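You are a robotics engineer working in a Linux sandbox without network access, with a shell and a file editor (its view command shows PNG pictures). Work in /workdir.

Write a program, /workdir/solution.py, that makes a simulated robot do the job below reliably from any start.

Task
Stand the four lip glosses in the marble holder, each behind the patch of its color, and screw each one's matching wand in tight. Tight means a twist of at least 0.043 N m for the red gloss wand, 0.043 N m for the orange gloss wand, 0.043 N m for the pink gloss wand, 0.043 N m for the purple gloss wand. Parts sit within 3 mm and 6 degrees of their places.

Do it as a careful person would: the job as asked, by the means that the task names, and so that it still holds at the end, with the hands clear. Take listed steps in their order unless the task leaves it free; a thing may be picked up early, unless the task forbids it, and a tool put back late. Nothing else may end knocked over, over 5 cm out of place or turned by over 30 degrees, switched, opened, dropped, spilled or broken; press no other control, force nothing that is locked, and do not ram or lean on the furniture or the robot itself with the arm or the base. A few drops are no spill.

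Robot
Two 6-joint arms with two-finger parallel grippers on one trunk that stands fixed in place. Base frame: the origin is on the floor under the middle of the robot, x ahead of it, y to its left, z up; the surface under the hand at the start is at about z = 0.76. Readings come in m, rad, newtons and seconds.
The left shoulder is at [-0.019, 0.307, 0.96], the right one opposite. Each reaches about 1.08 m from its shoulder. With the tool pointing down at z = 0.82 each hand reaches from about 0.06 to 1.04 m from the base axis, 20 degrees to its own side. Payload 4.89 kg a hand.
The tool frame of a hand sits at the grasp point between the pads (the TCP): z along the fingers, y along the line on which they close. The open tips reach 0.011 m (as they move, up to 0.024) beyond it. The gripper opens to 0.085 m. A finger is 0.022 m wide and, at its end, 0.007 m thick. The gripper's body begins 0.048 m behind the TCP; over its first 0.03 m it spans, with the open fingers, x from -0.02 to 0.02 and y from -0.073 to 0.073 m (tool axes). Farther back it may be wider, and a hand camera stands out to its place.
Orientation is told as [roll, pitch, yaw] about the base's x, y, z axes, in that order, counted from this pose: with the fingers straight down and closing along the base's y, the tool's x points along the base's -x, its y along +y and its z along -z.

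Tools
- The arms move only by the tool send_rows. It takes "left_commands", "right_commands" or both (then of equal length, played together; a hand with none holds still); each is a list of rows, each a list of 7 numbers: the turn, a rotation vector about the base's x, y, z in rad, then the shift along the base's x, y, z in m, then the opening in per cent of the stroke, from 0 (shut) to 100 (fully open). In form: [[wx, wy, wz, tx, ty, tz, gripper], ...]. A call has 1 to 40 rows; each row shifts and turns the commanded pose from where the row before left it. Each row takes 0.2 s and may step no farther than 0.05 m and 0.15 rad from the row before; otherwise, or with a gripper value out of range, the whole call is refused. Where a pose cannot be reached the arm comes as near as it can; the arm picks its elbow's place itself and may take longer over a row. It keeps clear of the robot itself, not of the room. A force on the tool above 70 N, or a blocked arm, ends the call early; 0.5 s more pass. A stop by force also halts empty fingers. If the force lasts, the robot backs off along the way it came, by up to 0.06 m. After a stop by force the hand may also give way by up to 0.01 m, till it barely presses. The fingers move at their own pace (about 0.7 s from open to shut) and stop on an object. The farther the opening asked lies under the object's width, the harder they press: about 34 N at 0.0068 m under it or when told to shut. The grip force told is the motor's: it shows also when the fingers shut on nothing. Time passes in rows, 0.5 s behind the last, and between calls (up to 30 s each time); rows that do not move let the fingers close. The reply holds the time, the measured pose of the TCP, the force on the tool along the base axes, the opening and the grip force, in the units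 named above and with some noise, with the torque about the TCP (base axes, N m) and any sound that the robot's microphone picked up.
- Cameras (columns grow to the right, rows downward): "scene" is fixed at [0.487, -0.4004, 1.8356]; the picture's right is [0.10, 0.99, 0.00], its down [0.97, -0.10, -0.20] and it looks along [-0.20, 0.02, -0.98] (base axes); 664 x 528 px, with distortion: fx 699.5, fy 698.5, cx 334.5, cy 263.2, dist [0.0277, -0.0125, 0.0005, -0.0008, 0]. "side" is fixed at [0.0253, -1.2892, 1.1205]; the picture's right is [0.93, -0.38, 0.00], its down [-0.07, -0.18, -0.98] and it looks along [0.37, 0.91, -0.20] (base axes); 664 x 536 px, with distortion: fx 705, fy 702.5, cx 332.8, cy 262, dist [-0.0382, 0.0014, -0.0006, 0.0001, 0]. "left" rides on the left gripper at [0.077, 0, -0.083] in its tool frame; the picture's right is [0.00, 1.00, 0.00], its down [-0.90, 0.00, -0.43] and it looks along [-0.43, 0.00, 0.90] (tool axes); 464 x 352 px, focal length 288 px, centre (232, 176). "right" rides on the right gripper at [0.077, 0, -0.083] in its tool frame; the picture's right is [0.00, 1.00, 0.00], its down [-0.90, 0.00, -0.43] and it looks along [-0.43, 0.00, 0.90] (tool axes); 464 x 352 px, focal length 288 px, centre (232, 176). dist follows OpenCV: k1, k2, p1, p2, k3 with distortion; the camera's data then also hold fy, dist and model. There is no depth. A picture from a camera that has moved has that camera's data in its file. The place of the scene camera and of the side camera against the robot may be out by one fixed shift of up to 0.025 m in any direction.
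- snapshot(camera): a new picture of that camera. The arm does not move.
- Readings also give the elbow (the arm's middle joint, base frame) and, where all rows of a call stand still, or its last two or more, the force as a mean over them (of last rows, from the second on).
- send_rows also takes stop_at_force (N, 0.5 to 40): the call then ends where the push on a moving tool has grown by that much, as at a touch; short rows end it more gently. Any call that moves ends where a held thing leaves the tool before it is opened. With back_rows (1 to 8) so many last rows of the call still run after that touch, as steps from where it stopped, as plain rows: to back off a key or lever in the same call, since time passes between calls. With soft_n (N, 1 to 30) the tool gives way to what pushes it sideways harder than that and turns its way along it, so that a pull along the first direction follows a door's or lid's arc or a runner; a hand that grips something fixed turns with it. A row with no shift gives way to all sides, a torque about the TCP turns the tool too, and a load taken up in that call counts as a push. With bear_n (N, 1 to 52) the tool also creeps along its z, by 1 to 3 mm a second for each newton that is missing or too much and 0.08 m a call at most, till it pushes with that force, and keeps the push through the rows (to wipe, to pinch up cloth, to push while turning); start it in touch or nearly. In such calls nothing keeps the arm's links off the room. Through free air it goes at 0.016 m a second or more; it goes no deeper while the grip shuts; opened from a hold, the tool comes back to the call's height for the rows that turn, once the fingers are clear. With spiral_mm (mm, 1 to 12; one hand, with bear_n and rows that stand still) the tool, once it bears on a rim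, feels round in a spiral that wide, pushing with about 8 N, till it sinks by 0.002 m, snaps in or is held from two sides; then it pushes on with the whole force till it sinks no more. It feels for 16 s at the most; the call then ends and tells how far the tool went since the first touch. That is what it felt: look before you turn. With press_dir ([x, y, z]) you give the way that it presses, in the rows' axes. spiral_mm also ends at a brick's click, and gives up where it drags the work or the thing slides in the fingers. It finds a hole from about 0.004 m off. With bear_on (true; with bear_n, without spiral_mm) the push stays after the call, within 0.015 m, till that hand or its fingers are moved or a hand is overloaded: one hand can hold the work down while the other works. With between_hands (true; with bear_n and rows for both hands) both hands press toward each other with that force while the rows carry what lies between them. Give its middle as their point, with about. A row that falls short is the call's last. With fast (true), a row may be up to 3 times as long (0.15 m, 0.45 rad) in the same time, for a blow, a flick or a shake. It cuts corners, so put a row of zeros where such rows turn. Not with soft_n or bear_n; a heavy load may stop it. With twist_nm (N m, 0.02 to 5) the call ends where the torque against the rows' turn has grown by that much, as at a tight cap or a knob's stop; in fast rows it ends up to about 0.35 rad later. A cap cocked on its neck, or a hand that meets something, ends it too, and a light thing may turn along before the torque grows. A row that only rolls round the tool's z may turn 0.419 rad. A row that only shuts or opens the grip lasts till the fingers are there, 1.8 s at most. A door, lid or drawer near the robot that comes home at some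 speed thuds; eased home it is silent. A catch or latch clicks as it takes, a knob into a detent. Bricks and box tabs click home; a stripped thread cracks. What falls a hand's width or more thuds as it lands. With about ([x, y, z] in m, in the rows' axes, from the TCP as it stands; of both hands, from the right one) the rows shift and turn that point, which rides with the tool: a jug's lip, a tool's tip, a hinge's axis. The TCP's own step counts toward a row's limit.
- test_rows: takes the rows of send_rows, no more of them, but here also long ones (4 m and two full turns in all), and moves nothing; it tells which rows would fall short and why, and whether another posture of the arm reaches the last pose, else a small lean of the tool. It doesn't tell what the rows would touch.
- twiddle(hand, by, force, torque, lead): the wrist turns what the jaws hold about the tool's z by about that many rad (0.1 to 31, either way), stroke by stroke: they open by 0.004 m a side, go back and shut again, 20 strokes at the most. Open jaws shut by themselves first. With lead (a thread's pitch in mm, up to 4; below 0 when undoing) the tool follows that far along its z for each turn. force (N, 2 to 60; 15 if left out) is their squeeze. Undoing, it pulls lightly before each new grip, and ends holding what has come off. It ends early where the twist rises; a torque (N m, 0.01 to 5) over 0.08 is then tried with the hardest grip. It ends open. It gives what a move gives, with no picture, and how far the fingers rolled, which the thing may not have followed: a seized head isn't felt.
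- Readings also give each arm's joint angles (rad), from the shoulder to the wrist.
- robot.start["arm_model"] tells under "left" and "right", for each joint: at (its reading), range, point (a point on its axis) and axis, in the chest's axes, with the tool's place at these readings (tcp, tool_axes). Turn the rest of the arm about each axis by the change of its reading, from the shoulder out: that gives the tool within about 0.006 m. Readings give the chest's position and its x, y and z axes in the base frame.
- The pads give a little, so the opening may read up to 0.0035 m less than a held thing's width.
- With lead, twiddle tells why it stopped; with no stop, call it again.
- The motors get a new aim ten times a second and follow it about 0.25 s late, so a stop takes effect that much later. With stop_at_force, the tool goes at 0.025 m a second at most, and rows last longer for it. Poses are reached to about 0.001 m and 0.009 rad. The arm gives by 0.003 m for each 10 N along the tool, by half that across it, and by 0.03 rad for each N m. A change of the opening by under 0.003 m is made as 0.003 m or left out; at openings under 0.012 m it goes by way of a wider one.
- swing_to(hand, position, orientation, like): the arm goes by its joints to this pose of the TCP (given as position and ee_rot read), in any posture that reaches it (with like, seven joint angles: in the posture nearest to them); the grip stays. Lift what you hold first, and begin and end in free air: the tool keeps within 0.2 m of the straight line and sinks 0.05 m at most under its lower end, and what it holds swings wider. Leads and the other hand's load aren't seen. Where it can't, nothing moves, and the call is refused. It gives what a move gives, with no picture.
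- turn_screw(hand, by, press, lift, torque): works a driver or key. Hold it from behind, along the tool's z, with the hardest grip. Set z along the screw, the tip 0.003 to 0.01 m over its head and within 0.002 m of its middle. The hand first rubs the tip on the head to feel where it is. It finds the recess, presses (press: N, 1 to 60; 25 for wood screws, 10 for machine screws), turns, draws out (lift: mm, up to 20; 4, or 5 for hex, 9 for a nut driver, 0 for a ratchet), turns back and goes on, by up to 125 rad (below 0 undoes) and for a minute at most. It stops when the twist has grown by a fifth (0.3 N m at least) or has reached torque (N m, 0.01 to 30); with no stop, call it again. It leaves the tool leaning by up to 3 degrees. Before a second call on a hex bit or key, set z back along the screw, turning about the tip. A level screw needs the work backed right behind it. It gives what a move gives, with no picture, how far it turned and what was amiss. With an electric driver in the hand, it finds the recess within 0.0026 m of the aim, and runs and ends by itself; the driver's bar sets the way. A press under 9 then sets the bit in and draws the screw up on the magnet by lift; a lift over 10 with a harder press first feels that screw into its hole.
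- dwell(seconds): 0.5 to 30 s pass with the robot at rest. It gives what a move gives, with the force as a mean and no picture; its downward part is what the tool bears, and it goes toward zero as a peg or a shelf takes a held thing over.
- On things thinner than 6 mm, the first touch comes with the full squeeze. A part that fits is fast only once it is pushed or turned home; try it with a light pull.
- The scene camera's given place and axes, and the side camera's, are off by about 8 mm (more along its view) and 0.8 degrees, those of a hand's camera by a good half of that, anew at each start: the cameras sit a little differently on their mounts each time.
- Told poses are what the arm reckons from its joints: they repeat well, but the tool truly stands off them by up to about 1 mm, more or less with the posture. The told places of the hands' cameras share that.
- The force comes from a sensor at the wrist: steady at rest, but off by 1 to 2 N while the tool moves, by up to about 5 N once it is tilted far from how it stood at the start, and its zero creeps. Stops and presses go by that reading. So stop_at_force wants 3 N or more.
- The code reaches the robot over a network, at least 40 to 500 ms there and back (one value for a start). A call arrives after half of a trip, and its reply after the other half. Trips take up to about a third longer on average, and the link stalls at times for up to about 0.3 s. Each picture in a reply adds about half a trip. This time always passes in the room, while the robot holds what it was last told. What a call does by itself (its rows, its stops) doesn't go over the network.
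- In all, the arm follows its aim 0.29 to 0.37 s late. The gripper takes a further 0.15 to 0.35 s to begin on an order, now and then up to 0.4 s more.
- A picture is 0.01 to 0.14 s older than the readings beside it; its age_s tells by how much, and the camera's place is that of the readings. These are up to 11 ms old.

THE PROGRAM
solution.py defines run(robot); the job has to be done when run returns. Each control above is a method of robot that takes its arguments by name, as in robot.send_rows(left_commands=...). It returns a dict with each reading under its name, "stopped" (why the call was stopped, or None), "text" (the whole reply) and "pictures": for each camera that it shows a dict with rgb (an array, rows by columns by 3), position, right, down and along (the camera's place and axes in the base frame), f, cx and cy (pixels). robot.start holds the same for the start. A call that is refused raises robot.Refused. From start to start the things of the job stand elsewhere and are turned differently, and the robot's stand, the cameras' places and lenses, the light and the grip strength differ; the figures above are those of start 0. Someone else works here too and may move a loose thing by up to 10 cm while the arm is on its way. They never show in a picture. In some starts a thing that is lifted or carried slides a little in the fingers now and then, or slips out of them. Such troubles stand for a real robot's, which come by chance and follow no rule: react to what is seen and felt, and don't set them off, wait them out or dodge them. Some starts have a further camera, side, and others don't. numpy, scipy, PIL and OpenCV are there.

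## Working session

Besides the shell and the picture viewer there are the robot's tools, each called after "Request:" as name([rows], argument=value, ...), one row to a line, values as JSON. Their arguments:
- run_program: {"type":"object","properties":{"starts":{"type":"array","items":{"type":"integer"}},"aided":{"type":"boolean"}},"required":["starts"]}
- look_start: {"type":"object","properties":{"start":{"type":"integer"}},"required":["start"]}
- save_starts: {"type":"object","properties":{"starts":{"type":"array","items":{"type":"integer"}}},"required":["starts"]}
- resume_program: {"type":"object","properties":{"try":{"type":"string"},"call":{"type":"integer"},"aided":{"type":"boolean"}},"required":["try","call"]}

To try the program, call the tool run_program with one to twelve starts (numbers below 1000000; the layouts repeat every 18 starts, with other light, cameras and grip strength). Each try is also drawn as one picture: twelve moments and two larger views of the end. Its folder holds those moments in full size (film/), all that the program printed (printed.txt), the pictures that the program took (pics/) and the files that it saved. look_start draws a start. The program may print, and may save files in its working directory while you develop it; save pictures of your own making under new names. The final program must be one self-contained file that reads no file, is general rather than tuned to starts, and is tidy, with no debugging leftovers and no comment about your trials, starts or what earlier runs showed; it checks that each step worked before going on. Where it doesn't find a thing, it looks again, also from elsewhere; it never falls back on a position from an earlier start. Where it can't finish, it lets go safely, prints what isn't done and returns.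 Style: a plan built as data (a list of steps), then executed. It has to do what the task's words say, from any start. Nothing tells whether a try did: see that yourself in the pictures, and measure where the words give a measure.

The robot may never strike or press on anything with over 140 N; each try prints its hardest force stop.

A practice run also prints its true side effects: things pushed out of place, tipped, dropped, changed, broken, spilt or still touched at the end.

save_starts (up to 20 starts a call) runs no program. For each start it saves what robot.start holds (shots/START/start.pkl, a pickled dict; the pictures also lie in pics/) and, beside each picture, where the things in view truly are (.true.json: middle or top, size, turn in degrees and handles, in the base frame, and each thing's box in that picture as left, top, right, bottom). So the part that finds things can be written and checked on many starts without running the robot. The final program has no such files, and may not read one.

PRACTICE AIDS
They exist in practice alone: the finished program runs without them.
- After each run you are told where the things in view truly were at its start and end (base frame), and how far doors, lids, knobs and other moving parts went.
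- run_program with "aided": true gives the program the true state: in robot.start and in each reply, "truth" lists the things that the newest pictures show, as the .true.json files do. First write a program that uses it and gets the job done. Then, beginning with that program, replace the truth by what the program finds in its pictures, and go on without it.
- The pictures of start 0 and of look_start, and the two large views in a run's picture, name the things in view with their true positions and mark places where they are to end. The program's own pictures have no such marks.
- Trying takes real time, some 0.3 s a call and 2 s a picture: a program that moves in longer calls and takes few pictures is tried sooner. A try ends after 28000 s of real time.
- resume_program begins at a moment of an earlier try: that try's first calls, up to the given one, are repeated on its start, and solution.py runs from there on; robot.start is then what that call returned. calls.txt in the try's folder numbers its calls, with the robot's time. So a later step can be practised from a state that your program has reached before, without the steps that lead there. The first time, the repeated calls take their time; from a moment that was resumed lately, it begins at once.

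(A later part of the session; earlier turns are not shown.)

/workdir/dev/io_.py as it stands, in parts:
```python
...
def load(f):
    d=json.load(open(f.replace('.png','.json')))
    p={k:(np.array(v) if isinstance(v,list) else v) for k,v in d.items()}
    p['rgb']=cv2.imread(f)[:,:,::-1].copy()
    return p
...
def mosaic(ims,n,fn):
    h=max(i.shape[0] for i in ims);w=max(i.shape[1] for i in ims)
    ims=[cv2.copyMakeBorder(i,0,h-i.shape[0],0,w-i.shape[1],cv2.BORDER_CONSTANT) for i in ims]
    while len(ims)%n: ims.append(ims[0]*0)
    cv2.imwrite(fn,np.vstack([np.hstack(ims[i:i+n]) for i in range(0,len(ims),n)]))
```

```bash
cd /workdir; ls; ls dev runs shots | head -80; cat dev/io_.py; cat dev/aided2.py
```

```text
dev
pics
runs
shots
solution.py
start0
dev:
aided.py
aided2.py
common.py
io_.py
m0.png
m1.png
m2.png
t1.py
z.png
z2.png

runs:
002_start4
003_start7
004_start7
005_start7
006_start7
007_start2
007_start4
008_start2
009_start0
009_start11
009_start2
009_start3

shots:
0
1
10
11
12
13
14
15
16
17
2
3
4
5
6
7
8
9
import json,cv2,numpy as np,glob,pickle
def load(f):
    d=json.load(open(f.replace('.png','.json')))
    p={k:(np.array(v) if isinstance(v,list) else v) for k,v in d.items()}
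    p['rgb']=cv2.imread(f)[:,:,::-1].copy()
    return p
def proj(p,X):
    d=np.asarray(X)-p['position']
    z=d@p['along']
    return np.stack([p['cx']+p['f']*(d@p['right'])/z,p['cy']+p['f']*(d@p['down'])/z],-1)
def mosaic(ims,n,fn):
    h=max(i.shape[0] for i in ims);w=max(i.shape[1] for i in ims)
    ims=[cv2.copyMakeBorder(i,0,h-i.shape[0],0,w-i.shape[1],cv2.BORDER_CONSTANT) for i in ims]
    while len(ims)%n: ims.append(ims[0]*0)
    cv2.imwrite(fn,np.vstack([np.hstack(ims[i:i+n]) for i in range(0,len(ims),n)]))
import numpy as np, pickle
from scipy.spatial.transform import Rotation as Rot
def rz(a): return Rot.from_rotvec([0,0,a]).as_matrix()
def wrap(a,p=2*np.pi): return (a+p/2)%p-p/2
class Arm:
    def __init__(s,robot,hand):
        s.robot=robot; s.hand=hand; s.r=robot.start; s.grip=100.; s.sync()
    def sync(s): s.cp=s.p; s.cR=s.R
    @property
    def p(s): return np.array(s.r[s.hand+'_position'])
    @property
    def R(s): return Rot.from_euler('xyz',s.r[s.hand+'_ee_rot']).as_matrix()
    @property
    def gap(s): return s.r[s.hand+'_finger_gap']
    def rows(s,rows,**kw):
        s.r=s.robot.send_rows(**{s.hand+'_commands':[list(map(float,x)) for x in rows]},**kw)
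        for x in rows: s.cp=s.cp+np.array(x[3:6]); s.cR=Rot.from_rotvec(x[:3]).as_matrix()@s.cR
        r=s.r;h=s.hand
        e=[l for l in r['text'].split('\n') if not l.startswith(('left_','chest','right_','t:')) and 'joints allow' not in l]
        print('t',r['t'],'p',r[h+'_position'],'e',np.round((s.p-s.cp)*1e3,1),'rot',r[h+'_ee_rot'],'F',r[h+'_ft_force'],'Tz',r[h+'_wrist_torque'][2],'gap',r[h+'_finger_gap'],r[h+'_grasp_force'],e or '')
        if r['stopped'] or 'bear_n' in kw or np.linalg.norm(s.p-s.cp)>0.004: s.sync()
        return s.r
    def go(s,p,yaw=None,R=None,step=0.04,grip=None,hold=0,**kw):
        if grip is not None: s.grip=grip
        if R is None: R=s.cR if yaw is None else rz(yaw)
        d=np.array(p)-s.cp
        y0=np.arctan2(s.cR[1,0],s.cR[0,0]); y1=np.arctan2(R[1,0],R[0,0])
        t0=Rot.from_matrix(rz(-y0)@s.cR).as_rotvec(); t1=Rot.from_matrix(rz(-y1)@R).as_rotvec()
        n=max(1,int(np.ceil(max(np.linalg.norm(d)/step,(abs(y1-y0)+np.linalg.norm(t1-t0))/0.14))))
        Rs=[rz(y0+(y1-y0)*k/n)@Rot.from_rotvec(t0+(t1-t0)*k/n).as_matrix() for k in range(n+1)]
        rows=[[*Rot.from_matrix(Rs[k+1]@Rs[k].T).as_rotvec(),*(d/n),s.grip] for k in range(n)]+[[0]*6+[s.grip]]*hold
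        for k in range(0,len(rows),40): r=s.rows(rows[k:k+40],**kw)
        return r
    def setgrip(s,g):
        s.grip=g
        return s.rows([[0]*6+[g]]*2)

def ry(a): return Rot.from_rotvec([0,a,0]).as_matrix()
def stretch(hand,p,R):
    sg=1 if hand=='right' else -1
    W=np.array(p)+R[:,2]*0.242-[0.06,-0.42*sg,0.96]
    az=np.arctan2(W[1],W[0])-sg*np.arcsin(0.127/np.hypot(W[0],W[1]))
    n=np.array([-np.sin(az),np.cos(az),0]); a=np.cross(n,R[:,2]); a/=np.linalg.norm(a)
    V=W-0.1*a; V-=n*(V@n)
    return np.linalg.norm(V)
def azim(hand,p): return np.arctan2(p[1]+(0.42 if hand=='right' else -0.42),p[0]-0.06)
COL=['red','orange','pink','purple']
def run(robot):
    T={}; log=[]
    arms={h:Arm(robot,h) for h in ['left','right']}
    a=arms['right']
    def snap(tag,cam=None):
        cam=cam or a.hand
        r=robot.snapshot(camera=cam)
        for t in r['truth']:
            if t['name'] in T and np.linalg.norm(np.subtract(t['centre'],T[t['name']]['centre']))>0.003 and not tag.startswith(t['name'].split()[0]): print('!! moved',tag,T[t['name']],t)
            T[t['name']]=t
        log.append(dict(tag=tag,cam=cam,pic=r['pictures'][cam],truth=dict(T),seen=[t['name'] for t in r['truth']],p=a.p,R=a.R,gap=a.gap))
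    def rel(name,tag):
        t=T[name]; print('  REL',tag,name,np.round(a.R.T@(np.array(t['centre'])-a.p)*1e3,1),t['yaw'],t['tilt'])
    for t in robot.start['truth']: T[t['name']]=t
    def park(x):
        x.go([*x.cp[:2],max(x.cp[2],0.93)]); x.go([0.40,0.45 if x.hand=='left' else -0.55,1.12],0)
    def view(tag,X,yaw,hc,pitch=0,roll=0):
        az=azim(a.hand,X); yaw=az+np.clip(wrap(yaw-az),-2.2,2.2)
        for lean in np.arange(0,0.8,0.04):
            R=Rot.from_rotvec(lean*np.array([np.sin(az),-np.cos(az),0])).as_matrix()@rz(yaw)@Rot.from_euler('xy',[roll,pitch]).as_matrix()
            ray=R@np.array([0.28,0,-0.96]); cam=np.array(X)-ray*hc/0.96; p=cam-R@np.array([-0.077,0,0.083])
            if stretch(a.hand,p,R)<0.805: break
        a.go(p,R=R,hold=1); snap(tag)
    def cal():
        top=np.array([H[0],H[1],0.796])
        view('cal0',top,hy,0.20)
        view('cal1',top,hy-1.9,0.24)
        view('cal2',top,hy-0.6,0.24,roll=0.3)
        view('cal3',top,hy+0.3,0.24,pitch=-0.3)
        view('cal4',top,hy+1.4,0.24)
    try:
        park(arms['left'])
        snap('scene','scene')
        if 'marble holder' in T: H=np.array(T['marble holder']['centre']); hy=np.radians(T['marble holder']['yaw'])+np.pi/2
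        else:
            hy=0
            if 'face cloth' in T:
                c=np.array(T['face cloth']['centre']); hy=0 if c[1]<0.1 else np.pi/4
                H=c+rz(hy)@np.array([-0.252,-0.4385,0.015])
            else: H=np.array([0.64,-0.04,0.778])
        top=np.array([H[0],H[1],0.796])
        view('survey0',top+rz(hy)@[-0.04,0,0],hy,0.34)
        if 'marble holder' in T: H=np.array(T['marble holder']['centre']); hy=np.radians(T['marble holder']['yaw'])+np.pi/2
        top=np.array([H[0],H[1],0.796])
        cal()
        view('survey1',top+rz(hy)@[-0.06,0.14,0],hy,0.32)
        view('survey2',top+rz(hy)@[-0.02,0.14,0],hy+1.2,0.32)
        done=[]
        def clear(n,y):
            c=np.array(T[n+' lip gloss']['centre']); best=1
            for m in COL:
                if m==n or m in done: continue
                d=np.abs(rz(-y)@(np.array(T[m+' lip gloss']['centre'])-c))[:2]-[0.014,0.036]
                best=min(best,np.linalg.norm(np.maximum(d,0))+min(max(d),0)-0.012)
            return best
        def bestyaw(n):
            y=wrap(np.radians(T[n+' lip gloss']['yaw'])-hy,np.pi/2)+hy
            y2=y-np.pi/2 if y>hy else y+np.pi/2
            return max([y,y2],key=lambda q:min(clear(n,q),0.015))
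        def near(n): return stretch('right',[*T[n+' lip gloss']['centre'][:2],0.92],np.eye(3))<0.81
        while len(done)<4:
            n=max([c for c in COL if c not in done],key=lambda c:min(clear(c,bestyaw(c)),0.015)+0.005*near(c)); i=COL.index(n); name=n+' lip gloss'
            print('==',name)
            if a.hand!=('right' if near(n) else 'left'):
                park(a); a=arms['right' if near(n) else 'left']; a.grip=100; cal()
            c=np.array(T[name]['centre'])
            a.grip=42; view(n+' look',[c[0],c[1],0.829],hy,0.17)
            for k in range(4):
                c=np.array(T[name]['centre']); y=bestyaw(n)
                a.go([c[0],c[1],0.875],y); snap(n+' hover')
                if np.linalg.norm(c-T[name]['centre'])<0.002: break
                print('!! moved on the way',c,T[name])
            if T[name]['tilt']>10: print('!! lying'); done.append(n); continue
            a.go([c[0],c[1],0.820],y,step=0.03)
            a.setgrip(10); snap(n+' gripped'); rel(name,'gripped')
            a.go([c[0],c[1],0.918],y,step=0.03)
            pk=H+rz(hy)@np.array([0.014,0.069-0.046*i,0])
            a.go([pk[0],pk[1],0.918],hy); snap(n+' carried'); rel(name,'carried')
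            done.append(n)
            if a.gap<0.012: print('!! lost'); a.setgrip(42); view(n+' lost',(top+c)/2,hy,0.33); print(T[name]); continue
            a.go([pk[0],pk[1],0.868],hy,hold=1); snap(n+' above'); rel(name,'above')
            a.go([pk[0],pk[1],0.822],hy,step=0.005,stop_at_force=5)
            if a.p[2]>0.845:
                print('!! rim'); snap(n+' rim'); rel(name,'rim')
                a.rows([[0]*6+[a.grip]]*3,bear_n=8,spiral_mm=4); snap(n+' spiral'); rel(name,'spiral')
            a.setgrip(32); a.go([*a.cp[:2],0.885],hy); snap(n+' placed'); print('  ',T[name],pk)
        if a.hand=='left': park(a); a=arms['right']
        B=np.mean([T[c+' gloss wand']['centre'] for c in COL],0)
        a.go([*a.cp[:2],0.93]); a.grip=100; view('wands0',[B[0],B[1],0.846],hy,0.26)
        for i,n in enumerate(COL):
            name=n+' gloss wand'; print('==',name)
            if T[n+' lip gloss']['centre'][2]<0.8: continue
            for k in range(4):
                c=np.array(T[name]['centre']); y=np.radians(T[name]['yaw'])+np.pi/2
                for lean in np.arange(0,0.8,0.04):
                    R=rz(y)@ry(-lean)
                    if stretch('right',[c[0],c[1],0.95],R)<0.81: break
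                a.grip=45; view(n+' wlook',[c[0],c[1],0.846],y,0.17,pitch=0.2)
                a.go([c[0],c[1],0.89],R=R); snap(n+' whover')
                if np.linalg.norm(c-T[name]['centre'])<0.002: break
                print('!! moved on the way',c,T[name])
            a.go([c[0],c[1],0.841],step=0.03)
            a.setgrip(12); snap(n+' wgripped'); rel(name,'gripped')
            a.go([c[0],c[1],0.945],step=0.03)
            pk=np.array(T[n+' lip gloss']['centre']); y2=hy if lean==0 else azim('right',pk)
            a.go([pk[0],pk[1],0.945],R=rz(y2)@ry(-lean)); snap(n+' wcarried'); rel(name,'carried')
            if a.gap<0.013: print('!! lost'); a.setgrip(42); view(n+' wlost',(top+c)/2,hy,0.33); print(T[name]); continue
            a.go([pk[0],pk[1],0.92]); snap(n+' wabove'); rel(name,'above')
            a.go([pk[0],pk[1],0.85],step=0.005,stop_at_force=4); snap(n+' win'); rel(name,'in')
            a.setgrip(33)
            a.go([*a.cp[:2],0.90]); a.go(a.cp,hy); snap(n+' wrest')
            az=azim('right',pk)-0.15; tot=0; stop=False
            a.go([pk[0],pk[1],0.873])
            yaw=hy
            for s in range(5):
                d=az+2.5-yaw; m=int(np.ceil(d/0.41)); a.rows([[0,0,d/m,0,0,0,33]]*m); yaw=az+2.5
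                a.setgrip(17)
                if s<2: steps=[0.4]*12+[0.2]
                else: steps=[0.3]*3+[0.1]*37
                y0=yaw
                r=a.rows([[0,0,-x,0,0,0,17] for x in steps],bear_n=2,twist_nm=0.04)
                yaw=az+wrap(r['right_ee_rot'][2]-az); tot+=y0-yaw
                if r['stopped']:
                    for k in range(14):
                        r=a.rows([[0,0,-0.04,0,0,0,17]]+[[0]*6+[17]]*2)
                        if r['right_wrist_torque'][2]>=0.13: break
                    yaw2=az+wrap(r['right_ee_rot'][2]-az); print('TIGHT',tot,yaw-yaw2,k,r['right_wrist_torque'][2])
                    a.rows([[0,0,0.09,0,0,0,17]]); a.setgrip(33); break
                a.setgrip(33)
            a.grip=36; a.go([*a.cp[:2],0.91]); a.go(a.cp,hy); snap(n+' wdone'); print('  DONE',T[name],T[n+' lip gloss'])
    finally:
        pickle.dump(log,open('log.pkl','wb'))
```

```bash
cd /workdir; cat > dev/t2.py <<'E'
import pickle,sys,cv2,numpy as np
sys.path.insert(0,'dev')
from io_ import *
L=pickle.load(open('runs/009_start11/log.pkl','rb'))
print([ (i,e['tag'],e['cam']) for i,e in enumerate(L)])
print({k:(v if k!='rgb' else v.shape) for k,v in L[1]['pic'].items()})
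print(L[1]['truth'].keys())
print(L[8]['truth']['red lip gloss'],L[8]['truth']['marble holder'])
mosaic([e['pic']['rgb'][:,:,::-1] for e in L[1:13]],4,'dev/m0.png')
E
python3 dev/t2.py
```

```text
[(0, 'scene', 'scene'), (1, 'survey0', 'right'), (2, 'cal0', 'right'), (3, 'cal1', 'right'), (4, 'cal2', 'right'), (5, 'cal3', 'right'), (6, 'cal4', 'right'), (7, 'survey1', 'right'), (8, 'survey2', 'right'), (9, 'orange look', 'right'), (10, 'orange hover', 'right'), (11, 'orange gripped', 'right'), (12, 'orange carried', 'right'), (13, 'orange above', 'right'), (14, 'orange placed', 'right'), (15, 'purple look', 'right'), (16, 'purple hover', 'right'), (17, 'purple gripped', 'right'), (18, 'purple carried', 'right'), (19, 'purple above', 'right'), (20, 'purple placed', 'right'), (21, 'pink look', 'right'), (22, 'pink hover', 'right'), (23, 'pink gripped', 'right'), (24, 'pink carried', 'right'), (25, 'pink above', 'right'), (26, 'pink rim', 'right'), (27, 'pink spiral', 'right'), (28, 'pink placed', 'right'), (29, 'red look', 'right'), (30, 'red hover', 'right'), (31, 'red gripped', 'right'), (32, 'red carried', 'right'), (33, 'red above', 'right'), (34, 'red placed', 'right'), (35, 'wands0', 'right'), (36, 'red wlook', 'right'), (37, 'red whover', 'right'), (38, 'red wgripped', 'right'), (39, 'red wcarried', 'right'), (40, 'red wabove', 'right'), (41, 'red win', 'right'), (42, 'red wrest', 'right'), (43, 'red wdone', 'right'), (44, 'orange wlook', 'right'), (45, 'orange whover', 'right'), (46, 'orange wgripped', 'right'), (47, 'orange wcarried', 'right'), (48, 'orange wabove', 'right'), (49, 'orange win', 'right'), (50, 'orange wrest', 'right'), (51, 'orange wdone', 'right'), (52, 'pink wlook', 'right'), (53, 'pink whover', 'right'), (54, 'pink wgripped', 'right'), (55, 'pink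 wcarried', 'right'), (56, 'pink wabove', 'right'), (57, 'pink win', 'right'), (58, 'pink wrest', 'right'), (59, 'pink wdone', 'right'), (60, 'purple wlook', 'right'), (61, 'purple whover', 'right'), (62, 'purple wgripped', 'right'), (63, 'purple wcarried', 'right'), (64, 'purple wabove', 'right'), (65, 'purple win', 'right'), (66, 'purple wrest', 'right'), (67, 'purple wdone', 'right')]
{'position': array([ 0.6665, -0.0281,  1.1374]), 'right': array([-0.7089,  0.7053, -0.    ]), 'down': array([0.6376, 0.6408, 0.4276]), 'along': array([ 0.3017,  0.3032, -0.9039]), 'f': 287.8, 'cx': 232.0, 'cy': 176.0, 'age_s': 0.022, 'rgb': (352, 464, 3)}
dict_keys(['red lip gloss', 'orange lip gloss', 'pink lip gloss', 'purple lip gloss', 'red gloss wand', 'orange gloss wand', 'pink gloss wand', 'purple gloss wand', 'wand block', 'marble holder', 'face cloth', 'brush washing bowl', 'bangle'])
{'name': 'red lip gloss', 'centre': [0.672, 0.192, 0.794], 'size': [0.018, 0.018, 0.069], 'yaw': -25.0, 'tilt': 0, 'foot_top_z': [0.76, 0.829]} {'name': 'marble holder', 'centre': [0.764, 0.071, 0.778], 'size': [0.2, 0.08, 0.036], 'yaw': -45.0, 'tilt': 0, 'foot_top_z': [0.76, 0.796]}
```

View /workdir/dev/m0.png

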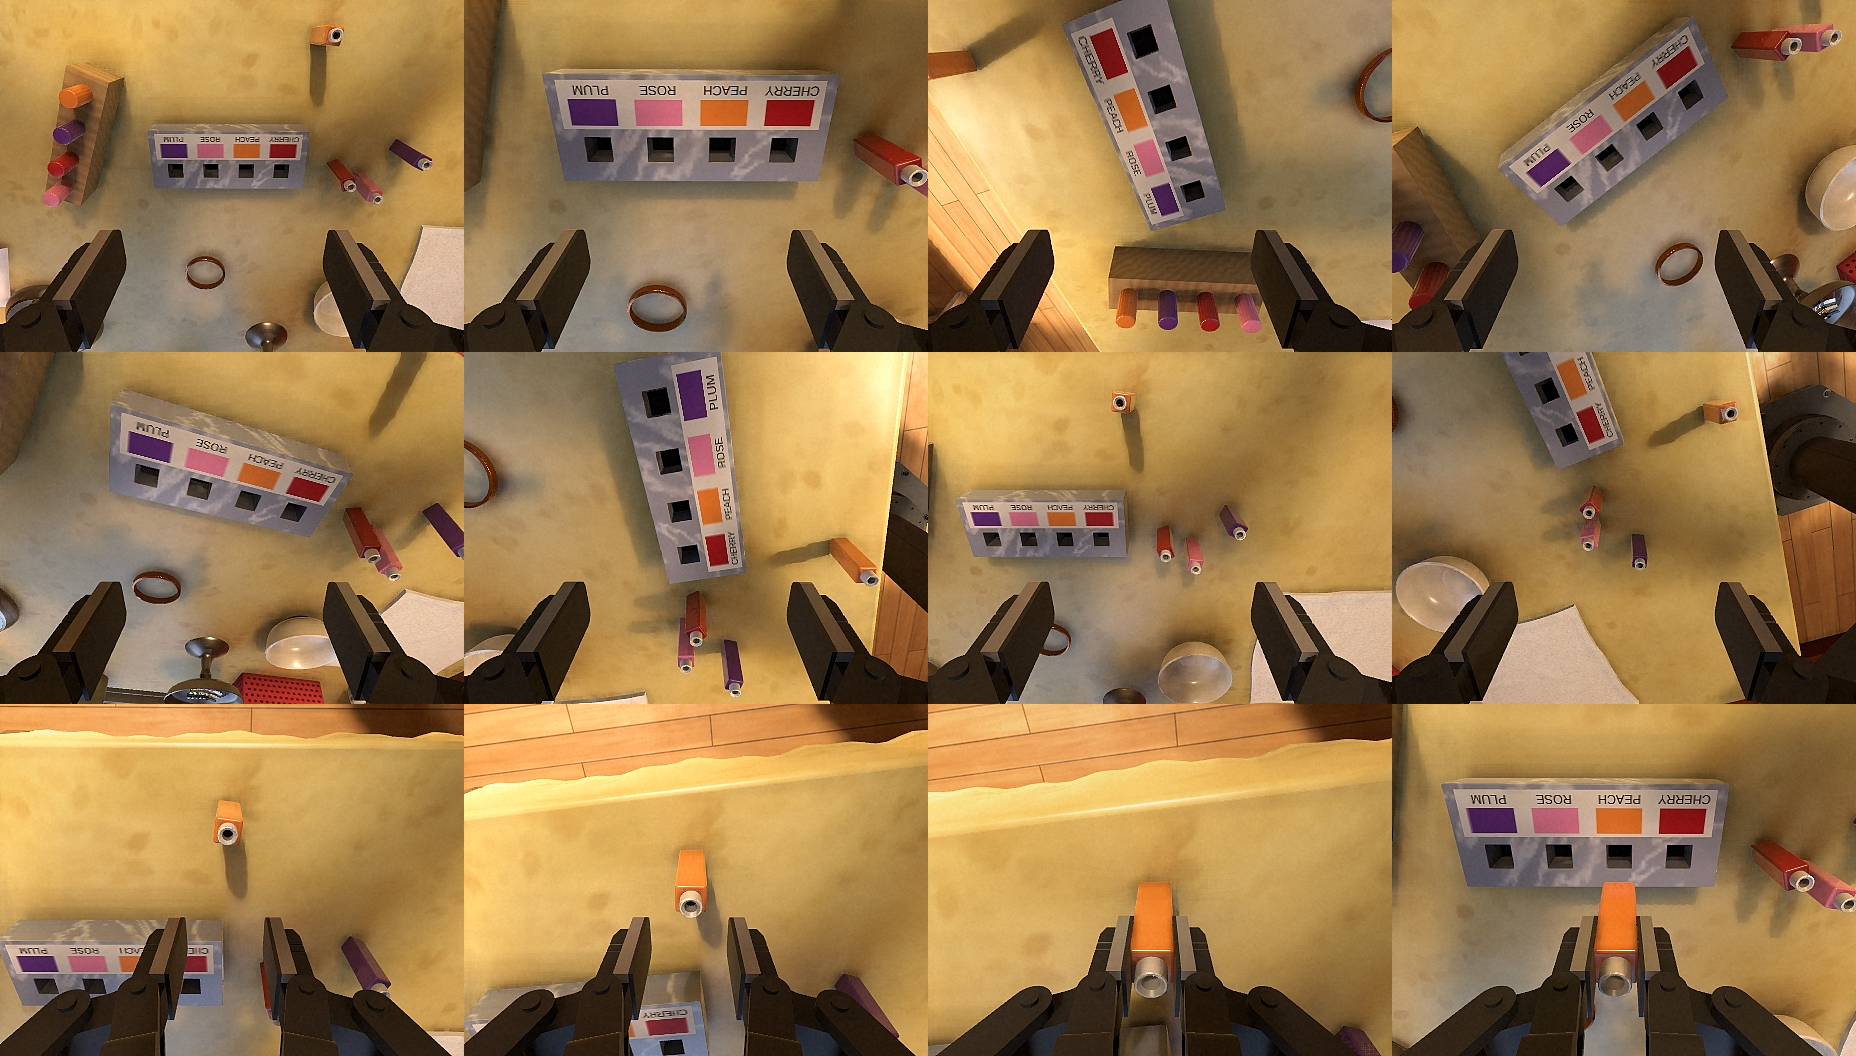

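```bash
cd /workdir; cat > dev/t2.py <<'E'
import pickle,sys,cv2,numpy as np
sys.path.insert(0,'dev')
from io_ import *
L=pickle.load(open('runs/009_start11/log.pkl','rb'))
mosaic([L[i]['pic']['rgb'][:,:,::-1] for i in [13,25,28,35,36,37,38,39,40,41,42,43]],4,'dev/m0.png')
ims=[]
for s in range(18):
    im=cv2.imread(f'shots/{s}/pics/000_scene.png') if 1 else None
    ims.append(cv2.resize(im,None,fx=0.47,fy=0.47,interpolation=cv2.INTER_AREA))
mosaic(ims,6,'dev/m1.png')
E
ls shots/0/pics; python3 dev/t2.py
```

```text
000_left.json
000_left.png
000_left.true.json
000_right.json
000_right.png
000_right.true.json
000_scene.json
000_scene.png
000_scene.true.json
000_side.json
000_side.png
000_side.true.json
```

View /workdir/dev/m0.png

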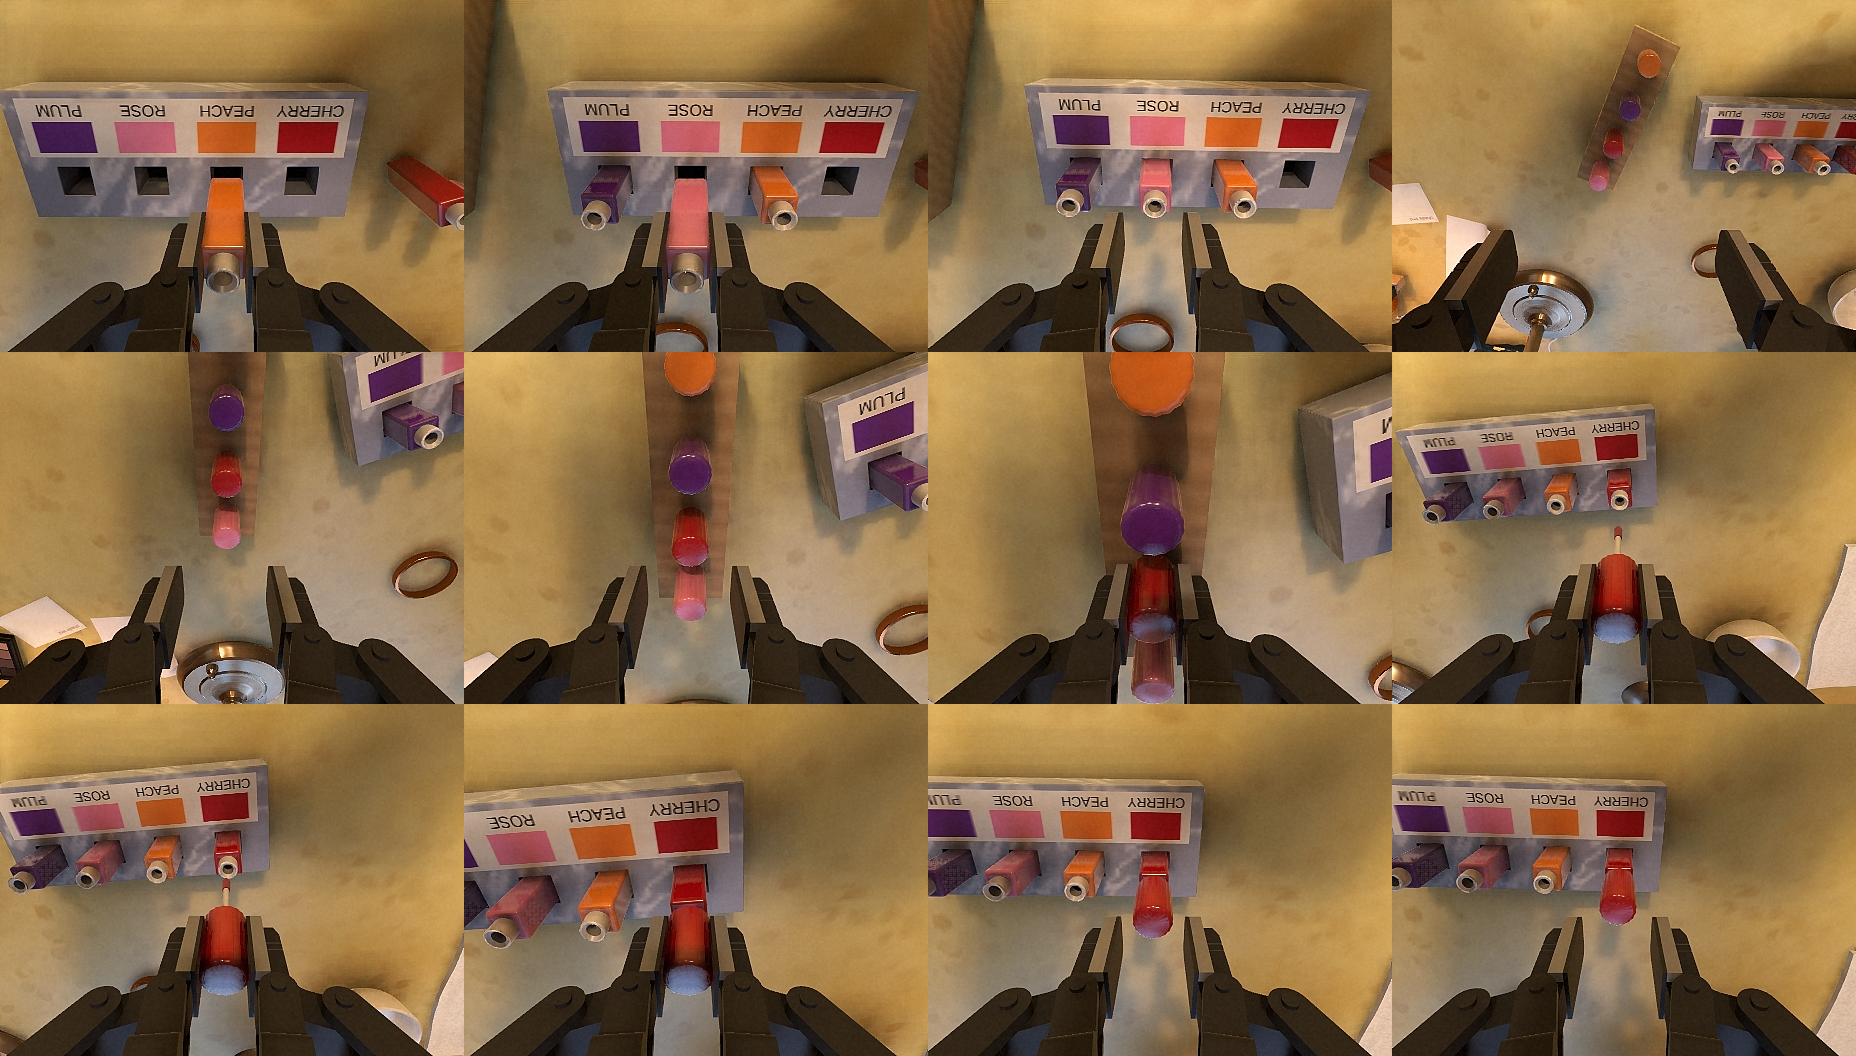

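View /workdir/dev/m1.png

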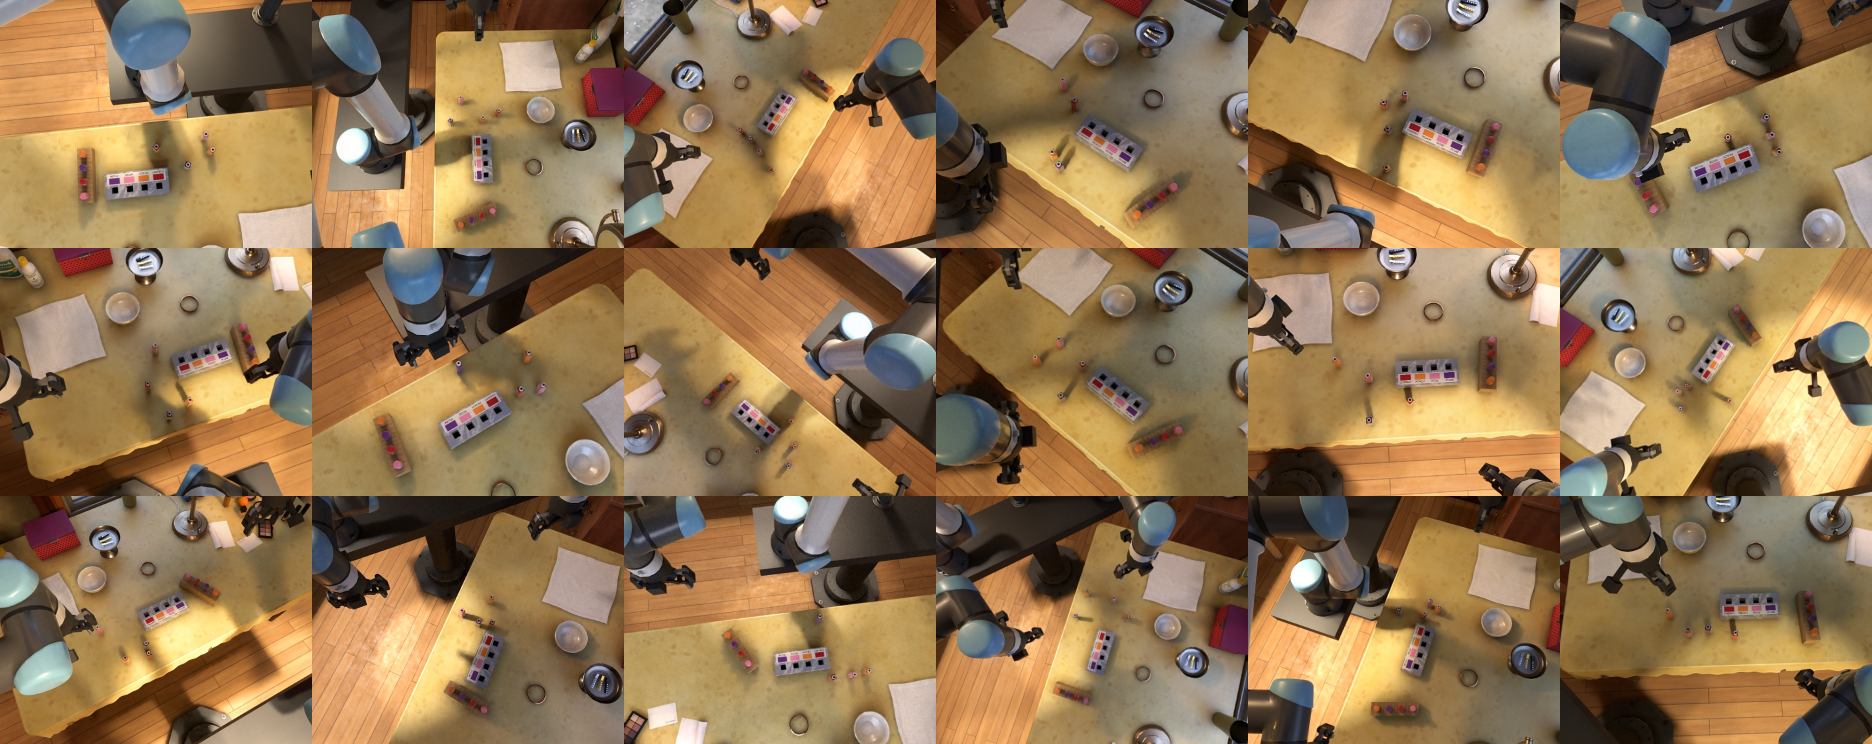

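```bash
cd /workdir; cat > dev/t2.py <<'E'
import pickle,sys,cv2,numpy as np
sys.path.insert(0,'dev')
from io_ import *
ims=[]
for f in ['007_start4','009_start2','009_start0','009_start3']:
    L=pickle.load(open(f'runs/{f}/log.pkl','rb'))
    t={e['tag']:e for e in L}
    for k in ['survey1','orange look','pink hover','wands0']:
        ims.append(t[k]['pic']['rgb'][:,:,::-1])
mosaic(ims,4,'dev/m0.png')
E
python3 dev/t2.py; python3 - <<'E'
import pickle
s=pickle.load(open('/workdir/shots/0/start.pkl','rb'))
print(s.keys()); print(s['arm_model']['right']); print({k:v for k,v in s['pictures']['scene'].items() if k!='rgb'})
E
for r in runs/009_start11 runs/009_start0 runs/009_start2 runs/009_start3 runs/007_start4; do echo $r; grep '^!!' $r/printed.txt | grep -v 'hair clip' | cut -c1-260 | head -12; done
```

```text
dict_keys(['stopped', 'text', 't', 'left_position', 'left_ee_rot', 'left_ft_force', 'left_wrist_torque', 'left_finger_gap', 'left_grasp_force', 'left_joint angles', 'left_elbow', 'right_position', 'right_ee_rot', 'right_ft_force', 'right_wrist_torque', 'right_finger_gap', 'right_grasp_force', 'right_joint angles', 'right_elbow', 'chest position', 'chest axes', 'pictures', 'arm_model'])
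{'at': [-1.25978, 0.10507, 0.0, 1.60588, 1.71409, 1.57115, -1.2603], 'range': [[-2.96706, 2.96706], [-1.65806, 1.95477], [0.0, 0.0], [0.03491, 2.86234], [-1.15192, 4.76475], [-2.96706, 2.96706], [-3.05433, 3.05433]], 'point': [[0.06, -0.42, 0.0], [0.1914, -0.3778, 0.0], [0.1914, -0.3778, 0.0], [0.0803, -0.4603, 0.4226], [0.1991, -0.8299, 0.3678], [0.32, -0.791, 0.3678], [0.3506, -0.8865, 0.2682]], 'axis': [[0.0, 0.0, 1.0], [0.952, 0.306, 0.0], [0.0, 0.0, 0.0], [0.952, 0.306, 0.0], [-0.952, -0.306, 0.0], [-0.306, 0.952, -0.0031], [0.0006, -0.0031, -1.0]], 'slides': [False, False, False, False, False, False, False], 'tcp': [0.3507, -0.887, 0.1261], 'tool_axes': [[-1.0, -0.0005, -0.0006], [-0.0005, 1.0, -0.0031], [0.0006, -0.0031, -1.0]]}
{'position': array([ 0.487 , -0.4004,  1.8356]), 'right': array([0.1034, 0.9946, 0.    ]), 'down': array([ 0.9743, -0.1013, -0.2013]), 'along': array([-0.2002,  0.0208, -0.9795]), 'f': 699.5, 'cx': 334.5, 'cy': 263.2, 'fy': 698.5, 'dist': array([ 0.0277, -0.0125,  0.0005, -0.0008,  0.    ]), 'model': 'radial', 'age_s': 0.016}
runs/009_start11
!! rim
runs/009_start0
!! rim
runs/009_start2
!! rim
runs/009_start3
!! rim
!! rim
!! lost
runs/007_start4
```

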